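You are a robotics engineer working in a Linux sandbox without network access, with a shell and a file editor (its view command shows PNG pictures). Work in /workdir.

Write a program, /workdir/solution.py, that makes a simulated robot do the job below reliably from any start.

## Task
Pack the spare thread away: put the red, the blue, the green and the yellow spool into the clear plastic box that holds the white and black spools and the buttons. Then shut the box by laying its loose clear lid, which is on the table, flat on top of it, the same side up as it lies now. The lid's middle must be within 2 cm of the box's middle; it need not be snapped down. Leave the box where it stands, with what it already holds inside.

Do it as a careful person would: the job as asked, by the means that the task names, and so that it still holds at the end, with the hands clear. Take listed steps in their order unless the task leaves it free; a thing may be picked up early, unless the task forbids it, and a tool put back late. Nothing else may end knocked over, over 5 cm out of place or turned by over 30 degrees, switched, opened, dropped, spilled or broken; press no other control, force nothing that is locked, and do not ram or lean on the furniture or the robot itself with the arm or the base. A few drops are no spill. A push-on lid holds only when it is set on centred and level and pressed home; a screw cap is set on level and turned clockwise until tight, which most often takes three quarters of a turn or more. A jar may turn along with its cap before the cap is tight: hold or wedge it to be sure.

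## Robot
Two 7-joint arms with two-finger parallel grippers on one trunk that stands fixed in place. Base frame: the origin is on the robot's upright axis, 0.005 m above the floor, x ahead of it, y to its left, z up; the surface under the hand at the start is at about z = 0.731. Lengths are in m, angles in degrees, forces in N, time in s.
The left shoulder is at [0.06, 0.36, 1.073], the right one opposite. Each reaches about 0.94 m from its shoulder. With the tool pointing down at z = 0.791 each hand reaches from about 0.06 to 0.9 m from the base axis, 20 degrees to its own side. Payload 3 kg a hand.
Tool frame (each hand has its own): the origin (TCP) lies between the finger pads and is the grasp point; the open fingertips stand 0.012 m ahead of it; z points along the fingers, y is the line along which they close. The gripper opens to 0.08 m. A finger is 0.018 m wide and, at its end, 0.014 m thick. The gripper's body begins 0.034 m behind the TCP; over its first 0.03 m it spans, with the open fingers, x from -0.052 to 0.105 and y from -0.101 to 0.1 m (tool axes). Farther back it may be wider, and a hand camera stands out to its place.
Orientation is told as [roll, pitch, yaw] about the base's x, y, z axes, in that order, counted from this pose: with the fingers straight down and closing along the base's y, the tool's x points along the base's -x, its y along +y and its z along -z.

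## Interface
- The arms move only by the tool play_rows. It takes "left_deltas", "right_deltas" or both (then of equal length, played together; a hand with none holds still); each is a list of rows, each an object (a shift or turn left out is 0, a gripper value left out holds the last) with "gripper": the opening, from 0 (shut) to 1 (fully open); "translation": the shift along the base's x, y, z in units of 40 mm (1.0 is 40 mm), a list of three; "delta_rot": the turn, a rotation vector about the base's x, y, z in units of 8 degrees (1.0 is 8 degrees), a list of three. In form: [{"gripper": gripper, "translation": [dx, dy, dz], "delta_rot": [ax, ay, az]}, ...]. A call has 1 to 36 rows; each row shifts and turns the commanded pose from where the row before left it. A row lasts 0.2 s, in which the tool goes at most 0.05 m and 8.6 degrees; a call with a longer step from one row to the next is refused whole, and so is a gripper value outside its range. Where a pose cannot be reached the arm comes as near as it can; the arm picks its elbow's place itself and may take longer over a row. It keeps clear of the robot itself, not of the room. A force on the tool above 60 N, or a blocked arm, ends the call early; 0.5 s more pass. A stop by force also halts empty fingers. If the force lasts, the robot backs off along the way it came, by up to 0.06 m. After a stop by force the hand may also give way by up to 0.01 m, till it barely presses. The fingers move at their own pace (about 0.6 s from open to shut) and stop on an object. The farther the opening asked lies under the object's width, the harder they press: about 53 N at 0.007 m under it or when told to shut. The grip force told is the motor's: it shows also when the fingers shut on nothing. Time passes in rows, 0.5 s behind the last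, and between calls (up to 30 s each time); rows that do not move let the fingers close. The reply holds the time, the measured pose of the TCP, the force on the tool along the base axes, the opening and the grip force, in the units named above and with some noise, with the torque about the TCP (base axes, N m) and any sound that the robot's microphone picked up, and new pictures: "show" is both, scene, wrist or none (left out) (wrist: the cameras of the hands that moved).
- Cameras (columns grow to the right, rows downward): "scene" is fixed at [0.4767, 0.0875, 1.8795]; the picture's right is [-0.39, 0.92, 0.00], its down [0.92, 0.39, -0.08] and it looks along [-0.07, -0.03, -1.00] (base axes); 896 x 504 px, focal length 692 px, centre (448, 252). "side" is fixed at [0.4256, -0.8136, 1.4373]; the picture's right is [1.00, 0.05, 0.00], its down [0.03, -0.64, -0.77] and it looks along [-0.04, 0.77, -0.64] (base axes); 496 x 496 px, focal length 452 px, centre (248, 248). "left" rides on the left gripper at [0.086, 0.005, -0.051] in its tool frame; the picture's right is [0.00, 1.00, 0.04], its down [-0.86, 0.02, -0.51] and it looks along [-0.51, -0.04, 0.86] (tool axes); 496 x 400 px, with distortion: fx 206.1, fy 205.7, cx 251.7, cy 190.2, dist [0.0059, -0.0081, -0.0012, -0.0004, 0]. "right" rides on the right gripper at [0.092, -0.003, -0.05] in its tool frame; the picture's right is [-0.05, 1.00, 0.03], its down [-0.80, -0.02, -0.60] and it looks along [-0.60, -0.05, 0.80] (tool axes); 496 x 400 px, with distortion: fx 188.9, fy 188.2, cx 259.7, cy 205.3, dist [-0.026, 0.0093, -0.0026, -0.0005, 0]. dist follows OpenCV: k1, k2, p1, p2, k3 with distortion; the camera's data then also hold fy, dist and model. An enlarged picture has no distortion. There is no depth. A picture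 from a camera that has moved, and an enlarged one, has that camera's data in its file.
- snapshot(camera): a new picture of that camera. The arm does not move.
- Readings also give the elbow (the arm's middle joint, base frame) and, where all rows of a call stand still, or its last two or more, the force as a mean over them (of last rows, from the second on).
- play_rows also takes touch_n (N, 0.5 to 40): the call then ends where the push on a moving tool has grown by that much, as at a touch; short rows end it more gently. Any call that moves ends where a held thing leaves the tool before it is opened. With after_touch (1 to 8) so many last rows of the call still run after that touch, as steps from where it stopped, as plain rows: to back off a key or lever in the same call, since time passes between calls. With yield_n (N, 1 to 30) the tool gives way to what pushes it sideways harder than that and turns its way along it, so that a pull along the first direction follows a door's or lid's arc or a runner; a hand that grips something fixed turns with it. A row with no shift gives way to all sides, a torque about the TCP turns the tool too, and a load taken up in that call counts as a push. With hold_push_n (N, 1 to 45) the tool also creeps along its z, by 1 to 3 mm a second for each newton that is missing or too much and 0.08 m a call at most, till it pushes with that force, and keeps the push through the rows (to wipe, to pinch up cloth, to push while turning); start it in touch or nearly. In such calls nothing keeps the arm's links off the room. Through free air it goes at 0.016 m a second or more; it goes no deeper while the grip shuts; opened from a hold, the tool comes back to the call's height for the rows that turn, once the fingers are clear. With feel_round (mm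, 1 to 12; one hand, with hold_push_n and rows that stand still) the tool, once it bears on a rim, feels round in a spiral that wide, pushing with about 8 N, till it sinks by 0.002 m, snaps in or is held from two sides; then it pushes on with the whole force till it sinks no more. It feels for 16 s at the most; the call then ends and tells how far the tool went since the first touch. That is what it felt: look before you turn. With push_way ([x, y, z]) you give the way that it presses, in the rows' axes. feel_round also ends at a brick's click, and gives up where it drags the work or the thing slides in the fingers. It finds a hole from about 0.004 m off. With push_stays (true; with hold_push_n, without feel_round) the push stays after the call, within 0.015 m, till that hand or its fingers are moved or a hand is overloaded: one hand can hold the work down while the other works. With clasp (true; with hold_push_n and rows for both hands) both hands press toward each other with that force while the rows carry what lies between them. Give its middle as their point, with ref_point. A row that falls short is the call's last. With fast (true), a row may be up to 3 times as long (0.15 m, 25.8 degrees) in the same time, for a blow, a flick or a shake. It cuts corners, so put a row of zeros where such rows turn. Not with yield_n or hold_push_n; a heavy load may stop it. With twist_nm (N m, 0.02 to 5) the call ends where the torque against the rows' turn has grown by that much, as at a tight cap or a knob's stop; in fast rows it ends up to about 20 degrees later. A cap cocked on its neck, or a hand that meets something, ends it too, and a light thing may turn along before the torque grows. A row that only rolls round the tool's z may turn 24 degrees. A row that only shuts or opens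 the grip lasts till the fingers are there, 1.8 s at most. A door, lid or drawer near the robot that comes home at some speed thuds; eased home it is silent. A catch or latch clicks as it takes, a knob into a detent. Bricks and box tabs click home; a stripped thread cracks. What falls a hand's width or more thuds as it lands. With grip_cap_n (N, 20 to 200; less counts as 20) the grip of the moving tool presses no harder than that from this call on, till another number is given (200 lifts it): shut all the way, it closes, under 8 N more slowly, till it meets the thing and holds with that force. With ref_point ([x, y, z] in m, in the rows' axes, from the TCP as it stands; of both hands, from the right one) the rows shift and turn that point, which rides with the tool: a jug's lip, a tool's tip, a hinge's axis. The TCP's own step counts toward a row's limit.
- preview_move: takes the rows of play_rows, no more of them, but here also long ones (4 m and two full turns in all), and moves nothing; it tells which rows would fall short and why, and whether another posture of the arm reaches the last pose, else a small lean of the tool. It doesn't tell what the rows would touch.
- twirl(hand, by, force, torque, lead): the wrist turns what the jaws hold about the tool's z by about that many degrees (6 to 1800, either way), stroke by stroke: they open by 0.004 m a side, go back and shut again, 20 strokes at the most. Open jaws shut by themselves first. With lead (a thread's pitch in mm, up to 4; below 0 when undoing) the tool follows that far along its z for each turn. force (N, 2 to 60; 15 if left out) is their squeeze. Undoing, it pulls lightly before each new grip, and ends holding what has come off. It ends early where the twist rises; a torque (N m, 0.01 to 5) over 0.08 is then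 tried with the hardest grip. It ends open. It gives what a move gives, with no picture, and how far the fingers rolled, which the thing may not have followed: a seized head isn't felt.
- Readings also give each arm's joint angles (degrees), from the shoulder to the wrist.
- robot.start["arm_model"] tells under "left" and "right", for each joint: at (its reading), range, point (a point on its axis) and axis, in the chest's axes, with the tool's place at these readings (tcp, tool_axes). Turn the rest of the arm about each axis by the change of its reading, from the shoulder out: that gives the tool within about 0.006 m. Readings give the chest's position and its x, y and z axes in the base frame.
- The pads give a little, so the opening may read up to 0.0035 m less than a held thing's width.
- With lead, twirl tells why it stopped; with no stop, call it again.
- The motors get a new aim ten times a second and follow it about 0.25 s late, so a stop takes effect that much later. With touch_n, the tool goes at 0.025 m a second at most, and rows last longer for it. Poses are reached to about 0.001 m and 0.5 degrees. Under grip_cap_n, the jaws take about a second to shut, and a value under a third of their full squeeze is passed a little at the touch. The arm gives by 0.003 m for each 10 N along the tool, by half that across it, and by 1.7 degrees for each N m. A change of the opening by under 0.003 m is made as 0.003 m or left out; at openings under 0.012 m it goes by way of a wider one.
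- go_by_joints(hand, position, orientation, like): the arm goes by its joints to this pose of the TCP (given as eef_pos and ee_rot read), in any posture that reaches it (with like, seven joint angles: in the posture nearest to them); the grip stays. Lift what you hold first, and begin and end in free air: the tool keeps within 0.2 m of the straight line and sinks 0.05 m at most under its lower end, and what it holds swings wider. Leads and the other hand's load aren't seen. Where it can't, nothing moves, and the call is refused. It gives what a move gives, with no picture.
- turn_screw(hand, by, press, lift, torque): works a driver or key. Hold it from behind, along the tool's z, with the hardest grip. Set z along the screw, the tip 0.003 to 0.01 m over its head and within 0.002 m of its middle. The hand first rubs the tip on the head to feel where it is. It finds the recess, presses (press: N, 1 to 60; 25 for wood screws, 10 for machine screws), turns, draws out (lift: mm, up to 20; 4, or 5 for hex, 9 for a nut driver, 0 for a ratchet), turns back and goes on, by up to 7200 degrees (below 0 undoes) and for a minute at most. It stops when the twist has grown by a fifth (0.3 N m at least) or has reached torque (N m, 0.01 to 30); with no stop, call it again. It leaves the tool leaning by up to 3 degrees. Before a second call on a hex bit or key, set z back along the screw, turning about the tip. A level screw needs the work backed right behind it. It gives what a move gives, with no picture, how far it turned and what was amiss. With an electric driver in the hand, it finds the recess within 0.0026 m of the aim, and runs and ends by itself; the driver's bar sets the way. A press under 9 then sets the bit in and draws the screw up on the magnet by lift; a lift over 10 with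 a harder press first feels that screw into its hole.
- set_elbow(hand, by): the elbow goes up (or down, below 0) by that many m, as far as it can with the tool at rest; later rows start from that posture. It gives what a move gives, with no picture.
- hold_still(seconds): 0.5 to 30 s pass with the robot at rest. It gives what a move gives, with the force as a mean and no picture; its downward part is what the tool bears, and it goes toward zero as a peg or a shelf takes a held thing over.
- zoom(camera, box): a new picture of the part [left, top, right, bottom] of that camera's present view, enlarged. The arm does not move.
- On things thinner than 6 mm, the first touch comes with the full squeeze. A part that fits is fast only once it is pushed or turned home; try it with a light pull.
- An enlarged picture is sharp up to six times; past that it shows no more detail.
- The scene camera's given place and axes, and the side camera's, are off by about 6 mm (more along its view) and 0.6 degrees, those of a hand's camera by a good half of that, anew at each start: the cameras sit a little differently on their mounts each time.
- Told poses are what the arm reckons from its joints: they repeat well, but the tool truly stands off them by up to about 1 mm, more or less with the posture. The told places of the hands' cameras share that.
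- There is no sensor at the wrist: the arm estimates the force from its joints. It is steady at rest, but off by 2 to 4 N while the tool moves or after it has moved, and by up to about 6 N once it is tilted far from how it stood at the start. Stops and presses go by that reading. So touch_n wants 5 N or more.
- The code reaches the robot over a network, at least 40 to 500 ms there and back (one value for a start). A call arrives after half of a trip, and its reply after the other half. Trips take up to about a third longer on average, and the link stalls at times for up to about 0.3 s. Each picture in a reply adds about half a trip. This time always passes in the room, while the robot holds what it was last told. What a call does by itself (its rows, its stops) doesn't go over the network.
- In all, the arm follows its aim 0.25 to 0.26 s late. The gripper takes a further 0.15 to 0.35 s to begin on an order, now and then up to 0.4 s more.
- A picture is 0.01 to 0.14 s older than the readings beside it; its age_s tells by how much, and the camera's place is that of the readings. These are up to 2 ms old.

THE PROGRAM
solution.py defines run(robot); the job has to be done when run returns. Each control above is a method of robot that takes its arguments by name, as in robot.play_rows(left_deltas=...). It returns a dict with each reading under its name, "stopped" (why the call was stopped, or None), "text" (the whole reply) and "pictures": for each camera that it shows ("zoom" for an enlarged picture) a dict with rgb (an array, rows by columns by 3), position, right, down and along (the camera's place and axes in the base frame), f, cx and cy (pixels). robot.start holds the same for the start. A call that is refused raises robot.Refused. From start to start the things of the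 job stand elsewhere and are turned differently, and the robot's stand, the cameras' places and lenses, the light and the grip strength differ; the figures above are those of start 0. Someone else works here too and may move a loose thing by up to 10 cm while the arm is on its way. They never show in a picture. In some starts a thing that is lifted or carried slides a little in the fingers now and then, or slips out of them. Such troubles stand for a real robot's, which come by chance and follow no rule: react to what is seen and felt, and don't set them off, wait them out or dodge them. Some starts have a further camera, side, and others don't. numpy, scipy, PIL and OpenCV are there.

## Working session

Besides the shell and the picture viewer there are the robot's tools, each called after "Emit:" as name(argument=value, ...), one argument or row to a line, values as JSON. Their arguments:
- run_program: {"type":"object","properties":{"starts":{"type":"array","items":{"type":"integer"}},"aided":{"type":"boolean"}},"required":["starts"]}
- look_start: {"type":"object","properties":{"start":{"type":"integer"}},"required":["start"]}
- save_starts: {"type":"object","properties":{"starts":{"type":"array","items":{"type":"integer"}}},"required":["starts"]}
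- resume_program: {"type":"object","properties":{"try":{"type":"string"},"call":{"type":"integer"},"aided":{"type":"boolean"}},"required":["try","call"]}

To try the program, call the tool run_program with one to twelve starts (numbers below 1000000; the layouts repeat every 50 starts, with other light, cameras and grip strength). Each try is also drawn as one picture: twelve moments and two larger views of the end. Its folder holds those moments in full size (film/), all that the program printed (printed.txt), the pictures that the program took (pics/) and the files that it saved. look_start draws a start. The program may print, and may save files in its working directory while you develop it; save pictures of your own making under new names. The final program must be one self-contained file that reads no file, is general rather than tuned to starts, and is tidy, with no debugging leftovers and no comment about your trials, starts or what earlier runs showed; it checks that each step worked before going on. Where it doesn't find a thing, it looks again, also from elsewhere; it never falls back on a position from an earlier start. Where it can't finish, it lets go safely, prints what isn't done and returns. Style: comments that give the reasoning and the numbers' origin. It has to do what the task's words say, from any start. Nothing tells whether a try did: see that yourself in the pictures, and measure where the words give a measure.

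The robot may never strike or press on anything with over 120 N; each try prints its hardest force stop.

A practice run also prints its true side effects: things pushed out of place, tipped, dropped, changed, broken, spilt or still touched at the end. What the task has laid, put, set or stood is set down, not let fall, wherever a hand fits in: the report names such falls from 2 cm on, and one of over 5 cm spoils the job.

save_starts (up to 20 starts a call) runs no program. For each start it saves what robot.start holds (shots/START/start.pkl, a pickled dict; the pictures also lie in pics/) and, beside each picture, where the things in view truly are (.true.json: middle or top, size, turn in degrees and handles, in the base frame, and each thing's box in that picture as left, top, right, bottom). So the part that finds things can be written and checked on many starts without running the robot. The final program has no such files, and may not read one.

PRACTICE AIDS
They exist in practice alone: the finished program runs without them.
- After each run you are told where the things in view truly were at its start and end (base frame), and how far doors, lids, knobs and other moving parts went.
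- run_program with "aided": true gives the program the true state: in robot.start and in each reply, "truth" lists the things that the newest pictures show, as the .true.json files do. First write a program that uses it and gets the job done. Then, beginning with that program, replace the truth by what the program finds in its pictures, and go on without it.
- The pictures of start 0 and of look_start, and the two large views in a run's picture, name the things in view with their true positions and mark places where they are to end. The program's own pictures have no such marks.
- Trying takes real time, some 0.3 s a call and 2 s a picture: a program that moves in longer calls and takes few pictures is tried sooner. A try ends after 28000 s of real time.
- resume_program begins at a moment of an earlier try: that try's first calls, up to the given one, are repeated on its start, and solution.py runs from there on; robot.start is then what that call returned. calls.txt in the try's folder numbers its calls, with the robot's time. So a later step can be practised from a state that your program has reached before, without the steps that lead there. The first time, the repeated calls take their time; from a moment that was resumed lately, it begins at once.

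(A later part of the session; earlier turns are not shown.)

View /workdir/pics/v.png

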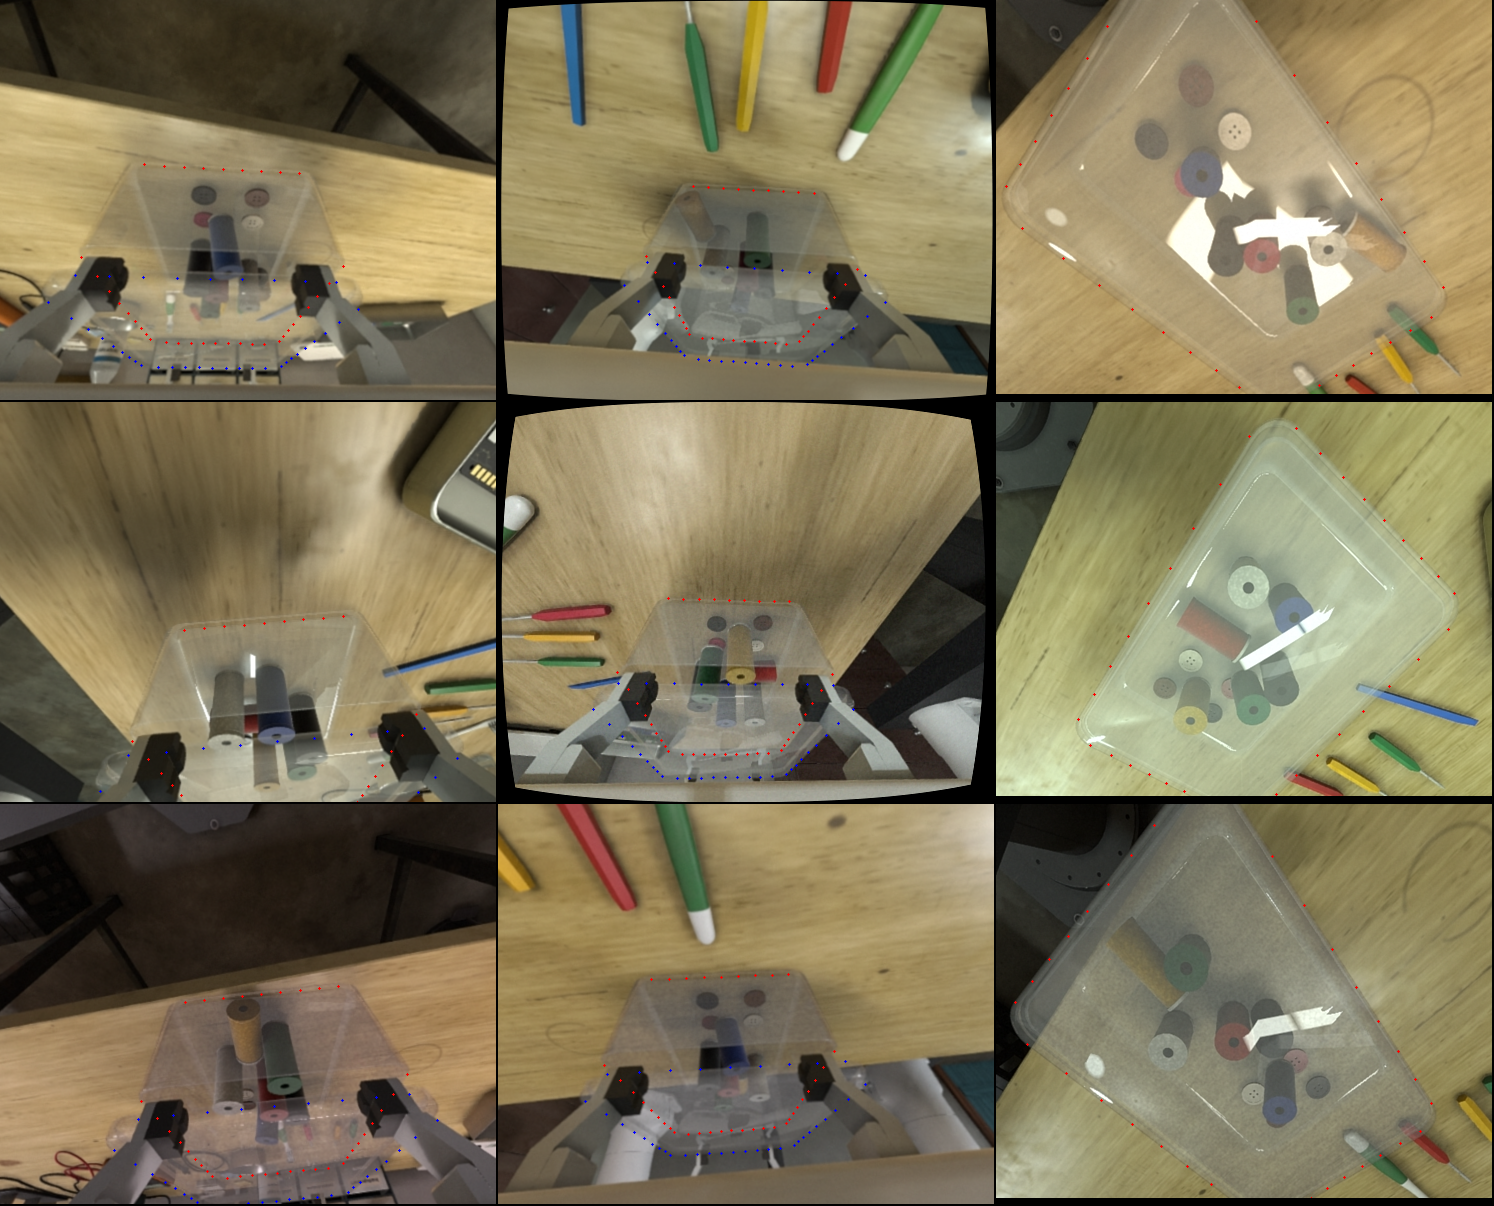

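```bash
cd /workdir && ls && wc -l src/*.py aided.py lib.py && cat src/a_geom.py src/b_calib.py src/c_colour.py
```

```text
aided.py
base.py
exp_clasp.py
lay.py
lib.py
mont.py
pics
runs
shots
showlog.py
solution.py
src
start0
summ.py
t1.py
t2.py
t3.py
t4.py
t_cal.py
  105 src/a_geom.py
   75 src/b_calib.py
   29 src/c_colour.py
  118 src/d_clear.py
  210 aided.py
   31 lib.py
  568 total
from collections import namedtuple

import cv2
import numpy as np
from scipy import ndimage
from scipy.optimize import least_squares
from scipy.spatial.transform import Rotation

HANDS = ("left", "right")
DOWN = np.diag([-1.0, 1.0, -1.0])  # tool axes at roll = pitch = yaw = 0

# The things keep their proportions while their sizes vary, so shapes are shares of the length.
Shape = namedtuple("Shape", "width height taper")
BOX = Shape(width=0.682, height=0.341, taper=0.03)
LID = Shape(width=0.692, height=0.040, taper=0.0)
CORNER = 0.07  # the rounded corners
LID_TO_BOX = 1.037  # the lid's skirt goes round the rim
BOX_LENGTHS = (0.204, 0.215, 0.226, 0.237)  # 0.22 m, give or take 8 percent


# ---------------------------------------------------------------- geometry

def turn(axis, degrees):
    return Rotation.from_euler(axis, degrees, degrees=True).as_matrix()


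def turn2(degrees):
    c, s = np.cos(np.radians(degrees)), np.sin(np.radians(degrees))
    return np.array([[c, -s], [s, c]])


def tool_axes(yaw, pitch=0.0):
    """Fingers down, the camera on the side opposite to `yaw`; a pitch below 0 leans the hand that way."""
    return turn("z", yaw) @ turn("y", pitch) @ DOWN


def at_height(xy, z):
    xy = np.asarray(xy, float)[..., :2]
    return np.concatenate([xy, np.full(xy.shape[:-1] + (1,), z)], -1)


def ring(n):
    a = np.arange(n) * 2 * np.pi / n
    return np.c_[np.cos(a), np.sin(a)]


def length(v):
    return np.linalg.norm(v, axis=-1)


class Grid:
    """A level patch of the room as a picture: rows run along x, columns along y."""

    def __init__(self, centre, half, cell):
        self.cell = cell
        n = np.round(np.broadcast_to(half, 2) / cell).astype(int)
        self.origin = np.asarray(centre, float)[:2] - n * cell
        self.xy = self.origin + cell * np.moveaxis(np.indices(2 * n + 1), 0, -1)

    def read(self, image, xy):
        index = (np.asarray(xy) - self.origin) / self.cell
        return ndimage.map_coordinates(image, np.moveaxis(index, -1, 0), order=1, output=np.float32)


class View:
    """An undistorted picture. `mount` is the camera's mounting error (turn, shift), which all
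    pictures of that camera share and which the calibration changes in place."""

    def __init__(self, picture, mount):
        self.rgb = picture["rgb"].astype(np.float32)
        self.focal, self.centre = picture["f"], np.array([picture["cx"], picture["cy"]]) - 0.5
        self.told_axes = np.array([picture["right"], picture["down"], picture["along"]]).T
        self.told_place = np.array(picture["position"])
        self.mount = mount

    @property
    def axes(self):
        return self.told_axes @ cv2.Rodrigues(self.mount[:3])[0]

    @property
    def place(self):
        return self.told_place + self.told_axes @ self.mount[3:]

    def pixel(self, points):
        q = (points - self.place) @ self.axes
        return q[..., :2] / np.maximum(q[..., 2:], 1e-3) * self.focal + self.centre

    def on_plane(self, pixels, z):
        ray = at_height((pixels - self.centre) / self.focal, 1.0) @ self.axes.T
        return self.place[:2] + ray[..., :2] * (z - self.place[2]) / ray[..., 2:]

    def shows(self, pixels):
        return np.all((pixels >= 1) & (pixels <= np.array(self.rgb.shape[1::-1]) - 2), -1)

    def from_above(self, grid, z):
        """The picture laid on the plane at height z, and the mask of what it covers."""
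        pixels = self.pixel(at_height(grid.xy, z)).astype(np.float32)
        blur = 0.4 * grid.cell * self.focal / (self.place[2] - z)  # against aliasing
        rgb = cv2.GaussianBlur(self.rgb, (0, 0), blur) if blur > 0.5 else self.rgb
        return cv2.remap(rgb, pixels, None, cv2.INTER_LINEAR, borderMode=cv2.BORDER_REPLICATE), self.shows(pixels)


def smooth(image, sigma):
    return cv2.GaussianBlur(image.astype(np.float32), (0, 0), sigma)


# ------------------------------------------------------------- calibration

def grain(view, grid, z):
    """The fine pattern of the plane, free of light and shade; clipped so that clutter doesn't outweigh wood."""
    rgb, covered = view.from_above(grid, z)
    grey = np.log(rgb.mean(-1) + 10)
    return np.clip(smooth(grey, 1) - smooth(grey, 4), -0.04, 0.04) * covered, covered, rgb


def rough_table_height(scene, hand, centre):
    """The height at which two cameras see the same pattern, allowing 3 cm for their mounting errors."""
    inner, outer = Grid(centre, 0.21, 0.003), Grid(centre, 0.24, 0.003)
    heights = hand.place[2] - np.arange(0.16, 0.62, 0.005)
    likeness = [cv2.matchTemplate(grain(scene, outer, z)[0], grain(hand, inner, z)[0], cv2.TM_CCORR_NORMED).max()
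                for z in heights]
    return heights[np.argmax(likeness)], max(likeness)


def tie_points(a, b, centre, z, slack):
    """Pixels of two views that show the same bit of bare wood, sought `slack` mm around."""
    grid, r = Grid(centre, 0.26, 0.001), 22
    (grain_a, has_a, rgb), (grain_b, has_b, _) = grain(a, grid, z), grain(b, grid, z)
    if (has_a & has_b).mean() < 0.03:
        return np.zeros((0, 2)), np.zeros((0, 2))
    usable = ndimage.minimum_filter(has_a & has_b, 2 * r + 1)
    bare = is_wood(smooth(rgb, 1.2), wood_colour(rgb[has_a & has_b]), 0.6)
    usable &= ndimage.uniform_filter(bare.astype(np.float32), 2 * r + 1) > 0.99
    pairs, far = [], r + slack
    for i in range(far, len(usable) - far, r):
        for j in range(far, len(usable) - far, r):
            if not usable[i, j]:
                continue
            match = cv2.matchTemplate(grain_b[i - far:i + far + 1, j - far:j + far + 1],
                                      grain_a[i - r:i + r + 1, j - r:j + r + 1], cv2.TM_CCOEFF_NORMED)
            u, v = np.unravel_index(match.argmax(), match.shape)
            if match[u, v] > 0.45 and 0 < u < 2 * slack and 0 < v < 2 * slack:
                shift = np.array([u + vertex(*match[u - 1:u + 2, v]), v + vertex(*match[u, v - 1:v + 2])]) - slack
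                pairs.append((grid.xy[i, j], grid.xy[i, j] + shift * grid.cell))
    pairs = at_height(np.reshape(pairs, (-1, 2, 2)), z)
    return a.pixel(pairs[:, 0]), b.pixel(pairs[:, 1])


def vertex(before, peak, after):
    """Where a parabola through three samples peaks, counted from the middle one."""
    return 0.5 * (before - after) / np.minimum(before - 2 * peak + after, -1e-9)


def calibrate(pairs, mounts, z):
    """Adjust the mounts and the table's height till all pairs (view, view, place) agree on the wood.

    The hand cameras look from several known poses, which ties everything to the arms' own frame.
    Gives the height and, for each pair, the number of ties that agree within a millimetre."""
    names = list(mounts)
    # Stated mounting errors: 0.6 degrees and 6 mm (more along the view), a good half of that on the hands.
    spread = np.concatenate([np.array([0.01, 0.01, 0.01, 0.006, 0.006, 0.012]) * (0.6 if n in HANDS else 1)
                             for n in names])
    x = np.concatenate([mounts[n] for n in names] + [[z]])

    def gaps(x):
        for k, name in enumerate(names):
            mounts[name][:] = x[6 * k:6 * k + 6]
        return [a.on_plane(pa, x[-1]) - b.on_plane(pb, x[-1]) for (a, b, _), (pa, pb) in zip(pairs, ties)]

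    for slack, scales in ((36, (0.01, 0.003, 0.001)), (5, (0.001, 0.0006))):
        ties = [tie_points(a, b, centre, x[-1], slack) for a, b, centre in pairs]
        for scale in scales:
            # False matches lose their weight step by step. The ties of one picture share the arm's
            # error of up to a millimetre, so each counts as if it were good to only 2 mm.
            weight = 1 / np.sqrt(1 + (length(np.concatenate(gaps(x))) / scale) ** 2)[:, None] / 0.002
            x = least_squares(lambda x: np.r_[(np.concatenate(gaps(x)) * weight).ravel(), x[:-1] / spread],
                              x, x_scale=0.01, max_nfev=6).x
        agreeing = [int((length(g) < 0.001).sum()) for g in gaps(x)]
    return x[-1], agreeing


# ------------------------------------------------------------------ colour

def tint(rgb):
    """Colour without brightness: (red against green, yellow against blue) of the logarithms."""
    r, g, b = np.moveaxis(np.log(rgb + 8), -1, 0)
    return np.stack([(r - g) / 2 ** 0.5, (r + g - 2 * b) / 6 ** 0.5], -1)


def wood_colour(pixels):
    """The table top's colour: brighter than the floor, and yellower than the white arms or anything clear."""
    pixels = pixels.reshape(-1, 3)[::5]
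    pixels = pixels[pixels.mean(-1) >= 0.55 * np.percentile(pixels.mean(-1), 80)]
    yellow = tint(pixels)[:, 1]
    low, high = np.percentile(yellow, [55, 85])
    return np.median(pixels[(yellow >= low) & (yellow <= high)], 0)


def saturation(rgb, wood):
    """How much of the wood's tint a pixel has: 1 for bare wood, 0 for grey."""
    return tint(rgb) @ tint(wood) / length(tint(wood)) ** 2


def is_wood(rgb, wood, palest=0.7):
    """Wood has one hue however it is lit. Clear plastic over it leaves the hue and makes it paler."""
    share = saturation(rgb, wood)
    off_hue = length(tint(rgb) - share[..., None] * tint(wood))
    return (off_hue < 0.06) & (share > palest) & (share < 1.7) & (rgb.mean(-1) > 0.5 * wood.mean())
```

```bash
cd /workdir && cat src/d_clear.py lib.py lay.py mont.py showlog.py
```

```text
# ------------------------------------------------- the clear box and its lid

class Slab:
    """An upright rounded rectangle: the box or the lid. `yaw` is the direction of its long sides."""

    def __init__(self, shape, centre, yaw, size, foot):
        self.shape, self.centre, self.yaw, self.size, self.foot = shape, np.array(centre, float), yaw, size, foot
        self.half = size * np.array([0.5, 0.5 * shape.width])
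        self.top = foot + size * shape.height

    def moved(self, centre, yaw=None, foot=None):
        return Slab(self.shape, centre, self.yaw if yaw is None else yaw, self.size,
                    self.foot if foot is None else foot)

    def distance(self, xy):
        """From the outline; below 0 inside."""
        return rectangle_distance(xy, self.centre, self.yaw, self.half)

    def side(self, k, share, eye):
        """Points (`share` from -1 to 1) on the straight part of side k's silhouette as seen from `eye`,
        the outward normal, and whether that silhouette is the upper edge rather than the foot."""
        normal = turn2(self.yaw + 90 * k)[:, 0]
        out, across = self.half[k % 2], self.half[1 - k % 2] - CORNER * self.size
        inset = self.shape.taper * self.size
        upper = (eye[:2] - self.centre) @ normal - out < inset * (eye[2] - self.top) / (self.top - self.foot)
        xy = self.centre + normal * (out if upper else out - inset) + np.outer(share * across, [-normal[1], normal[0]])
        return at_height(xy, self.top - 0.001 if upper else self.foot + 0.001), at_height(normal, 0.0), upper


def rectangle_distance(xy, centre, yaw, half):
    over = np.abs((np.asarray(xy) - centre) @ turn2(yaw)) - half
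    return length(np.maximum(over, 0)) + np.minimum(over.max(-1), 0)


def clear_candidates(view, grid, shape, sizes, foot):
    """Rectangles along whose outline the wood turns paler, as (score, slab, dark area inside it)."""
    rgb, covered = view.from_above(grid, foot + np.mean(sizes) * shape.height)
    if covered.mean() < 0.02:
        return []
    wood = wood_colour(rgb[covered])
    veiled = is_wood(smooth(rgb, 0.7), wood, 0.25) & covered
    slope = np.stack(np.gradient(np.log(np.clip(saturation(smooth(rgb, 1.2), wood), 0.2, 2))), -1)
    # The plastic takes 20 to 40 % of the tint away over about three cells; steeper edges count no more.
    slope *= (ndimage.binary_erosion(veiled, iterations=2) / np.maximum(length(slope), 0.05))[..., None]
    best, choice, r = np.zeros(covered.shape), np.zeros(covered.shape + (2,)), int(0.65 * max(sizes) / grid.cell)
    for size in sizes:
        for yaw in range(0, 180, 4):
            kernel = np.zeros((2 * r + 1, 2 * r + 1, 2), np.float32)
            for k, count in enumerate((40, 60, 40, 60)):
                points, normal, _ = Slab(shape, (0, 0), yaw, size, 0).side(k, np.linspace(-1, 1, count), np.eye(3)[2])
                np.add.at(kernel, tuple(np.round(points[:, :2] / grid.cell).astype(int).T + r), normal[:2] / 200)
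            score = sum(cv2.filter2D(slope[..., i], -1, kernel[..., i], borderType=cv2.BORDER_CONSTANT) for i in (0, 1))
            choice[score > best] = yaw, size
            best = np.maximum(best, score)
    found = []
    while best.max() > 0.2 and len(found) < 5:
        peak = np.unravel_index(best.argmax(), best.shape)
        slab = Slab(shape, grid.xy[peak], *choice[peak], foot)
        inside = (slab.distance(grid.xy) < -0.035) & covered
        if inside.any():
            grey = rgb[inside].mean(-1)
            dark = (grey < 0.55 * np.median(grey)).sum() * grid.cell ** 2
            found.append((best[peak] * min(1, veiled[inside].mean() / 0.6), slab, dark))
        best[length(grid.xy - slab.centre) < 0.1] = 0
    return sorted(found, key=lambda entry: -entry[0])


def edge_near(view, points, normal, slack):
    """The straight edge of a clear sheet within `slack` of a row of points: its ends, and its strength (0 to 1)."""
    step = 0.0005
    offsets = np.arange(-slack - 0.004, slack + 0.004 + step / 2, step)
    pixels = view.pixel(points[:, None] + offsets[:, None] * normal).astype(np.float32)
    shown = view.shows(pixels).all(1)
    if shown.mean() < 0.3:
        return None, 0.0
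    points = points[shown]
    rgb = np.log(cv2.remap(view.rgb, pixels[shown], None, cv2.INTER_LINEAR) + 8)
    # The plastic's grey veil adds more blue than red on wood, and more of everything on the dark floor.
    veil = ndimage.gaussian_filter(rgb[..., 2] - 0.6 * rgb[..., 0], (2, 1.6), order=(0, 1))
    fall = np.tanh(-veil / 0.02).astype(np.float32)
    share = np.linspace(-1, 1, len(points))
    rows, columns = np.indices(fall.shape, np.float32)
    leans = np.arange(-0.6 * slack, 0.6 * slack, step / 2)
    lines = np.array([cv2.remap(fall, columns + np.float32(lean / step * share)[:, None], rows, cv2.INTER_LINEAR).mean(0)
                      for lean in leans])
    i, j = np.unravel_index(lines[:, 8:-8].argmax(), lines[:, 8:-8].shape)
    offset = offsets[j + 8] + step * np.clip(vertex(*lines[i, j + 7:j + 10]), -1, 1)
    return points[[0, -1]] + np.outer([offset - leans[i], offset + leans[i]], normal), float(lines[i, j + 8])


def fit_slab(slab, views, doubt, free_size=False):
    """Fit a slab to its edges in the views. Gives it and how many of its four sides were found where they belong."""
    for slack in (doubt, 0.004, 0.003):
        edges = []
        for view in views:
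            for k in range(4):
                points, normal, upper = slab.side(k, np.linspace(-1, 1, 120), view.place)
                ends, strength = edge_near(view, points, normal, slack)
                if strength > 0.2:
                    # The box's foot is rounded, so its silhouette there is only a hint.
                    edges.append((view, k, view.pixel(ends), strength * (1 if upper or not slab.shape.taper else 0.2)))

        def varied(x):
            return Slab(slab.shape, slab.centre + x[:2], slab.yaw + 500 * x[2], slab.size + x[3] * free_size, slab.foot)

        def misses(trial):
            result = []
            for view, k, pixels, _ in edges:
                (point,), normal, _ = trial.side(k, np.zeros(1), view.place)
                result.append((view.on_plane(pixels, point[2]) - point[:2]) @ normal[:2])
            return np.reshape(result, (-1, 2))

        weight = np.array([edge[3] for edge in edges])[:, None]
        slab = varied(least_squares(lambda x: np.r_[(misses(varied(x)) * weight).ravel(), 0.01 * x] * 1000,
                                    np.zeros(4), loss="soft_l1", f_scale=0.4, x_scale=0.001).x)
    return slab, len({edge[1] for edge, miss in zip(edges, misses(slab)) if np.abs(miss).max() < 0.0025})

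import glob,pickle,time,sys
src=''.join(open(f).read() for f in sorted(glob.glob('/workdir/src/*.py')))
open('/tmp/sol.py','w').write(src)
exec(compile(src,'/tmp/sol.py','exec'))
from mont import mont
np.set_printoptions(precision=4,suppress=True,linewidth=170)
def load(d):
    L=pickle.load(open(d+'/log.pkl','rb'))
    mounts={c:np.zeros(6) for c in('scene','left','right')}
    for l in L:
        p=l['pic']
        if 'dist' in p:
            K=np.array([[p['f'],0,p['cx']-.5],[0,p['fy'],p['cy']-.5],[0,0,1]]);K2=K.copy();K2[1,1]=p['f']
            p['rgb']=cv2.undistort(p['rgb'],K,np.array(p['dist']),None,K2)
        l['v']=View(p,mounts[l['cam']])
    return L,mounts
def tr(l,n): return [t for t in l['truth'] if t['name']==n]
def loadcal(d):
    L,m=load(d)
    z,q=rough_table_height(L[0]['v'],L[6]['v'],[.48,.3])
    pairs=[(l['v'],s['v'],[.48,.3 if l['cam']=='left' else -.33]) for l in L if l['tag']=='survey' for s in (L[2:4] if l['cam']=='left' else L[1:3])]
    z,n=calibrate(pairs,m,z)
    return L,z
def err(s,t): return np.r_[(s.centre-t['centre'][:2])*1000,(s.yaw-t['yaw']+90)%180-90,(s.size-t['size'][0])*1000].round(1)
def draw(v,slabs):
    im=np.ascontiguousarray(v.rgb[...,::-1].astype(np.uint8))
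    for s,c in zip(slabs,((0,0,255),(255,0,0),(0,255,0))):
        for k in range(4):
            for p in v.pixel(s.side(k,np.linspace(-1,1,9),v.place)[0]):
                if np.abs(p).max()<5000: cv2.circle(im,tuple(np.round(p).astype(int)),1,c,-1)
    return im
import json,glob
def layout(s):
    T={}
    for f in glob.glob(f'shots/{s}/pics/*.true.json'):
        for t in json.load(open(f))['things']:
            T[(t['name'],tuple(t['centre']))]=t
    b=[t for t in T.values() if t['name']=='clear sewing box'][0]
    l=[t for t in T.values() if t['name']=='sewing box lid'][0]
    return b,l,list(T.values())
if __name__=='__main__':
    print('LAY=',[(l['centre'],l['yaw'],l['size'][0],b['centre'],b['yaw'],b['foot_top_z']) for b,l,_ in map(layout,range(30))])
import sys,cv2,numpy as np
def mont(ims,cols,out,h=None):
    if h: ims=[cv2.resize(i,None,fx=h/i.shape[0],fy=h/i.shape[0],interpolation=cv2.INTER_AREA if h<i.shape[0] else cv2.INTER_CUBIC) for i in ims]
    rows=[]
    for k in range(0,len(ims),cols):
        r=ims[k:k+cols];H=max(i.shape[0] for i in r)
        rows.append(np.hstack([np.pad(i,((0,H-i.shape[0]),(0,2),(0,0))) for i in r]))
    W=max(r.shape[1] for r in rows)
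    cv2.imwrite(out,np.vstack([np.pad(r,((0,2),(0,W-r.shape[1]),(0,0))) for r in rows]))
if __name__=='__main__':
    mont([cv2.imread(f) for f in sys.argv[3:]],int(sys.argv[1]),'pics/v.png',int(sys.argv[2]) or None)
import sys,pickle
from mont import *
L=pickle.load(open(sys.argv[1]+'/log.pkl','rb'))
if len(sys.argv)==2: print(' '.join(f"{i}:{l['cam'][0]}-{l['tag']}" for i,l in enumerate(L)))
else: mont([L[int(i)]['pic']['rgb'][...,::-1] for i in sys.argv[4:]],int(sys.argv[2]),'pics/v.png',int(sys.argv[3]) or None)
```

```bash
cd /workdir && cat aided.py
```

```text
import pickle
import numpy as np, cv2
from scipy.spatial.transform import Rotation as Rot
DOWN=np.diag([-1.,1.,-1.]); HANDS=('left','right')
def Rz(a): return Rot.from_euler('z',a,degrees=True).as_matrix()
def Ry(a): return Rot.from_euler('y',a,degrees=True).as_matrix()
def rpy2R(a): return Rot.from_euler('xyz',a,degrees=True).as_matrix()@DOWN
class Bot:
    def __init__(s,robot):
        s.r=robot; s.st=robot.start; s.aim={h:s.pose(h) for h in HANDS}; s.log=[]; s.out=open('log.txt','w')
    def p(s,*a): print(s.st['clock'],*a,file=s.out,flush=True)
    def pose(s,h): return np.array(s.st[h+'_eef_pos']),rpy2R(s.st[h+'_ee_rot'])
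    def go(s,step=.04,turn=8,grip=None,**k):
        G={h:k.pop(h) for h in HANDS if h in k}
        D={h:(np.array(p)-s.aim[h][0],Rot.from_matrix(R@s.aim[h][1].T).as_rotvec(degrees=True)) for h,(p,R) in G.items()}
        n=max(1,max(int(np.ceil(max(np.linalg.norm(d)/step,np.linalg.norm(w)/turn))) for d,w in D.values()))
        for i in range(0,n,36):
            m=min(36,n-i)
            s.st=s.r.play_rows(**{h+'_deltas':[dict(translation=(d/n/.04).tolist(),delta_rot=(w/n/8).tolist(),**({} if grip is None else {'gripper':grip}))]*m for h,(d,w) in D.items()},**k)
            if s.st['stopped']:
                s.p('STOP',s.st['stopped'])
                for h in G: s.aim[h]=s.pose(h)
                return False
        for h in G:
            s.aim[h]=(np.array(G[h][0],float),G[h][1])
            e=np.linalg.norm(s.pose(h)[0]-s.aim[h][0])
            if e>.009: s.p('LAG',h,e)
        if 'out of reach' in s.st['text']: raise RuntimeError([l for l in s.st['text'].split('\n') if 'reach' in l])
        if 'sound' in s.st['text'] or 'heard' in s.st['text']: s.p('SOUND',[l for l in s.st['text'].split('\n') if 'sound' in l or 'heard' in l])
        return True
    def fly(s,**G):
        for h,(p,R) in G.items():
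            sg=1 if h=='left' else -1
            rpy=Rot.from_matrix(R@DOWN).as_euler('xyz',degrees=True)
            az=np.degrees(np.arctan2(p[1]-sg*.36,p[0]-.06))
            like=[-sg*az,10,0,130,0,45,(sg*(rpy[2]-az)+225)%360-225]
            s.st=s.r.go_by_joints(hand=h,position=list(map(float,p)),orientation=rpy.tolist(),like=list(map(float,like)))
            s.aim[h]=(np.array(p,float),R);s.say(h,'fly')
            if s.st['stopped']: raise RuntimeError(s.st['stopped'])
    def grip(s,h,g,**k):
        s.st=s.r.play_rows(**{h+'_deltas':[{'gripper':g}]},**k)
    def say(s,h,tag=''):
        s.p(tag,h,*[s.st.get(h+k) for k in('_eef_pos','_ee_rot','_force','_finger_gap','_grasp_force','_joint angles')])
    def shot(s,cam,tag,centre=None,r=None):
        if centre is None:
            rep=s.r.snapshot(camera=cam); pic=rep['pictures'][cam]
        else:
            c=dict(s.r.start['pictures'][cam]); A=np.array([c['right'],c['down'],c['along']]); o=c['position']
            if cam in HANDS:
                p0=np.array(s.r.start[cam+'_eef_pos']);R0=rpy2R(s.r.start[cam+'_ee_rot']);p,R=s.pose(cam)
                o=p+R@R0.T@(o-p0);A=A@R0@R.T
            a=np.arange(12)*np.pi/6
            q=(np.array(centre)+r*np.c_[np.cos(a),np.sin(a),0*a]-o)@A.T
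            uv=q[:,:2]/q[:,2:]*c['f']+[c['cx'],c['cy']];H,W=c['rgb'].shape[:2]
            lo=np.clip(uv.min(0),0,[W-20,H-20]);hi=np.clip(uv.max(0),20,[W,H])
            rep=s.r.zoom(camera=cam,box=[int(x) for x in(*lo,*hi)]);pic=rep['pictures']['zoom']
        s.log.append(dict(cam=cam,tag=tag,pic=pic,truth=rep['truth'],pose={h:s.pose(h) for h in HANDS},gap={h:s.st[h+'_finger_gap'] for h in HANDS}))
        return rep['truth']
def find(T,n): return [t for t in T if t['name']==n]
def clasp(c,yaw,half,z,lean=8):
    P={}
    for h,a in(('left',yaw),('right',yaw+180)):
        R=Rz(a+180)@Ry(-lean)@DOWN
        P[h]=(np.array([c[0],c[1],z])+Rz(a)@[half,0,0]-R@[-.009,0,.012],R)
    return P
def look(T,h,yaw,tilt=0,beta=18):
    R=Rz(yaw)@Ry(tilt)@DOWN
    cam=np.array(T)+Rz(yaw)@[-h*np.tan(np.radians(beta-tilt)),0,h]
    return cam-R@[.09,0,-.05],R
def rectd(p,c,yaw,half):
    q=np.abs((np.atleast_2d(p)-c)@Rz(yaw)[:2,:2])-half
    return np.linalg.norm(np.maximum(q,0),axis=-1)+np.minimum(q.max(-1),0)
def run(robot):
    b=Bot(robot)
    try: job(b,robot)
    except (RuntimeError,robot.Refused) as e: print('ABORT',e)
    finally: pickle.dump(b.log,open('log.pkl','wb'))
def job(b,robot):
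    PARK=dict(left=([.22,.68,1.15],DOWN),right=([.22,-.68,1.15],DOWN))
    b.go(**PARK);b.say('left');b.say('right')
    T=b.shot('scene','full')
    box=find(T,'clear sewing box')[0];lid=find(T,'sewing box lid')[0];z0,rim=box['foot_top_z']
    bc=np.array(box['centre'][:2]);bh=np.array(box['size'][:2])/2
    out=[t for t in find(T,'thread spool') if rectd(t['centre'][:2],bc,box['yaw'],bh)[0]>0]
    for y in(-.36,0,.36): b.shot('scene','tile',[.48,y,z0],.2)
    b.shot('scene','box',box['centre'],.16);b.shot('scene','lid',lid['centre'],.17)
    for yaw,tilt in((0,25),(50,0),(-60,20),(-125,0)):
        b.fly(left=look([.48,.3,z0],.33,yaw,tilt),right=look([.48,-.33,z0],.33,-yaw,tilt))
        for h,y in(('left',.3),('right',-.33)):
            b.say(h,'survey');b.shot(h,'survey')
    for yaw in(0,90):
        b.fly(right=look(lid['centre'],.28,yaw,20));b.shot('right','lid',lid['centre'],.16)
    b.fly(right=PARK['right'])
    for yaw in(-125,-45,35):
        b.fly(left=look([*bc,z0],.30,yaw));b.shot('left','box',box['centre'],.16)
    def near(T,c):
        return min(find(T,'thread spool'),key=lambda t:np.linalg.norm(np.array(t['centre'][:2])-c[:2]))
    ins=[t for t in T if t['name'] in('thread spool','coat button') and t not in out]
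    for k in range(6):
        b.fly(left=PARK['left'])
        T=b.shot('scene','again')
        box=find(T,'clear sewing box')[0];bc=np.array(box['centre'][:2])
        out=[t for t in find(T,'thread spool') if rectd(t['centre'][:2],bc,box['yaw'],bh)[0]>0]
        T2=b.shot('scene','contents',box['centre'],.13)
        ins=[t for t in T+T2 if t['name'] in('thread spool','coat button') and t not in out]
        b.p('out',[(t['centre'],t['tilt']) for t in out],'in',[(t['centre'],t['tilt']) for t in ins if 'spool' in t['name']],box['centre'],[t['centre'] for t in find(T,'sewing box lid')])
        for t in out:
            if t['tilt']>20:
                b.shot('scene','lying',t['centre'],.1);b.fly(left=look(t['centre'],.25,0,15,25));b.shot('left','lying',t['centre'],.08);b.fly(left=PARK['left'])
        up=[t for t in out if t['tilt']<20]
        if not up: break
        t=up[0]
        for again in range(3):
            c=np.array(t['centre']);rad=t['size'][0]/2;top=t['foot_top_z'][1]
            def score(yaw):
                half=np.array([.012,rad+.012+.025])
                d=[rectd(o['centre'][:2],c[:2],yaw,half)[0]-rad for o in out if o is not up[0]]
                cor=c[:2]+(np.array([[1,1],[1,-1],[-1,1],[-1,-1]])*half)@Rz(yaw)[:2,:2].T
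                return min(d+[rectd(cor,bc,box['yaw'],bh).min(),.02])-abs(yaw+20)*1e-5
            yaw=max(range(-130,50,5),key=score);R=Rz(yaw)@DOWN
            b.fly(left=([max(c[0],.42),c[1],z0+.22],R))
            b.go(left=([*c[:2],z0+.13],R),grip=(2*rad+.024)/.08)
            T=b.shot('left','hoverfull');b.shot('left','hover',c,.05)
            cand=[o for o in find(T,'thread spool') if all(np.linalg.norm(np.array(o['centre'])-q['centre'])>.004 for q in out+ins if q is not up[0])]
            if not cand: b.p('LOST');break
            t=near(cand,c)
            if np.linalg.norm(t['centre']-c)<.003: break
            b.p('MOVED',c,t['centre'])
        gz=max(top-.010,rim-.032)
        b.go(left=([*c[:2],gz],R),step=.015)
        T=b.shot('left','at');b.p('at',near(T,c)['centre'],c)
        b.grip('left',0,grip_cap_n=25);b.say('left','gripped')
        hz=gz+rim-z0+.02
        ok=b.go(left=([*c[:2],hz],R),step=.02)
        g=np.mgrid[-.12:.12:.003,-.08:.08:.003].reshape(2,-1).T@Rz(box['yaw'])[:2,:2].T+bc
        base=np.min([np.linalg.norm(g-o['centre'][:2],axis=1)-rad-o['size'][0]/2 for o in ins]+[-rectd(g,bc,box['yaw'],bh)-.010-rad],0)
        best=None
        for y2 in range(-130,50,5):
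            half=np.array([.011,rad+.005+.022])
            d=[base]+[rectd(g,o['centre'][:2],y2,half)-rad for o in ins if 'spool' in o['name']]
            d+=[-rectd(g+Rz(y2)[:2,:2]@(half*sg),bc,box['yaw'],bh)-.003 for sg in([1,1],[1,-1],[-1,1],[-1,-1])]
            d=np.min(d,0)-abs(y2-yaw)*1e-5;i=d.argmax()
            if best is None or d[i]>best[0]: best=(d[i],g[i],y2)
        b.p('spot',best);R=Rz(best[2])@DOWN
        ok=ok and b.go(left=([*best[1],hz],R),step=.03)
        b.say('left','over')
        T=b.shot('left','held');b.p('held',near(T,b.pose('left')[0]))
        if not ok or b.st['left_finger_gap']<.01:
            b.p('SLIP');b.grip('left',1);continue
        b.go(left=([*best[1],gz+.02],R),step=.015)
        b.go(left=([*best[1],gz-.004],R),step=.002,touch_n=5);b.say('left','down')
        b.grip('left',(2*rad+.010)/.08)
        b.go(left=([*best[1],gz+.035],R),step=.008);b.go(left=([*best[1],hz+.06],R),step=.03)
        T=b.shot('left','placed');b.p('placed',near(T,best[1]))
    T=b.shot('scene','boxfull',box['centre'],.16)
    b.grip('left',1)
    def stage_cost(lc,ya,half):
        P=clasp(lc,ya,half+.012,z0);p,R=P['left']
        pts=np.array([[x,y,0] for x in(0,.05) for y in np.linspace(-.1,.1,9)]+[[.125,y,0] for y in(-.03,0,.03)])@R.T+p
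        gap=rectd(pts[:,:2],bc,box['yaw'],bh).min()
        return max(0,.012-gap)+max(0,np.linalg.norm(p[:2]-[.06,.36])-.78)+max(0,.36-np.linalg.norm(P['right'][0][:2]-[.06,-.36]))
    lc=np.array(lid['centre']);ya=lid['yaw']%180
    _,dx,dy,da=min((stage_cost(lc+[dx,dy,0],ya+da,lid['size'][0]/2)*20+np.hypot(dx,dy)+abs(da)*.002,dx,dy,da) for dx in np.arange(0,.081,.01) for dy in np.arange(-.1,.151,.01) for da in(-20,-10,0,10,20))
    if np.hypot(dx,dy)>.005 or da:
        p=lc+[.02,0,0];R=Rz(ya-90)@Ry(12)@DOWN
        b.fly(right=([max(p[0],.42),p[1],z0+.2],R));b.go(right=([*p[:2],z0+.035],R))
        b.go(right=([*p[:2],z0+.01],R),step=.002,touch_n=6);b.say('right','onlid')
        q=b.pose('right')[0]+[dx,dy,0]+Rz(da)@[.02,0,0]-[.02,0,0]
        b.go(right=b.aim['right'],hold_push_n=8,push_way=[0,0,-1])
        b.go(right=(q,Rz(da)@R),step=.005,turn=2,hold_push_n=8,push_way=[0,0,-1]);b.say('right','dragged')
        b.go(right=(q+[0,0,.15],Rz(da)@R));b.fly(right=PARK['right'])
        l2=find(b.shot('scene','lid2',lid['centre'],.25),'sewing box lid')[0]
        print('drag',np.round([dx,dy,da],3),np.round(l2['centre']-lc,3),l2['yaw']-lid['yaw'])
    lid=find(b.shot('scene','lid2',lid['centre'],.25),'sewing box lid')[0]
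    for again in range(3):
        ya=lid['yaw']%180; half=lid['size'][0]/2; lc=np.array(lid['centre'])
        P=clasp(lc,ya,half+.012,z0+.16)
        H=clasp([max(lc[0],.40),lc[1]],ya,half+.04,z0+.2);b.fly(right=H['right']);b.fly(left=H['left']);b.go(**P)
        b.shot('right','lidhover');T=b.shot('left','lidhover')
        for h in HANDS:b.shot(h,'lidhoverzoom',lc,.15)
        lid=find(T,'sewing box lid')[0]
        if np.linalg.norm(lid['centre']-lc)<.003: break
        b.p('LID MOVED',lc,lid)
    p,R=clasp(lc,ya,half+.012,z0)['left']
    pts=np.array([[x,y,0] for x in(0,.05) for y in np.linspace(-.1,.1,9)]+[[.125,y,0] for y in(-.03,0,.03)])@R.T+p
    gap=rectd(pts[:,:2],bc,box['yaw'],bh).min();b.p('gap to box',gap)
    if gap<0 or np.linalg.norm(p[:2]-[.06,.36])>.8: print('needs staging');return
    b.go(**clasp(lc,ya,half+.012,z0+.015),step=.02)
    for h in HANDS:
        b.go(**{h:clasp(lc,ya,half+.012,z0-.01)[h]},step=.002,touch_n=6);b.say(h,'touch')
    b.go(**clasp(lc,ya,half+.012,z0+.004))
    for h in HANDS:b.shot(h,'lidlow')
    def say(t):
        for h in HANDS:b.say(h,t)
        T=b.shot('left',t);b.p([(t['centre'],t['yaw'],t['tilt']) for t in T if 'sewing' in t['name']])
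    hs=half-.006
    b.go(**clasp(lc,ya,hs,z0+.004),step=.002);say('clasped')
    hz=rim+.02
    b.go(**clasp(lc,ya,hs,hz),step=.005);say('lifted');b.shot('right','lifted')
    w=(box['yaw']-ya+65)%180-65
    for t in np.linspace(0,1,13)[1:]:
        if not b.go(**clasp(lc[:2]*(1-t)+bc*t+[max(0,.45-lc[0])*np.sin(np.pi*t**.6),0],ya+w*t,hs,hz),step=.007,turn=1.5): break
        b.p(b.st['left_force'],b.st['right_force'])
    say('overbox');b.shot('right','overbox')
    b.go(**clasp(bc,ya+w,hs,rim-.008),step=.002,touch_n=6);say('down')
    zz=(b.pose('left')[0][2]+b.pose('right')[0][2])/2-.0106
    b.go(**clasp(bc,ya+w,half+.012,zz),step=.003)
    b.go(**clasp(bc,ya+w,half+.04,z0+.25));b.fly(right=PARK['right']);b.fly(left=PARK['left'])
    T=b.shot('scene','end',box['centre'],.16);print([(t['centre'],t['yaw'],t['tilt']) for t in T if 'sewing' in t['name']])
    b.fly(left=look([*bc,z0],.30,-45));b.shot('left','end',box['centre'],.16)
```

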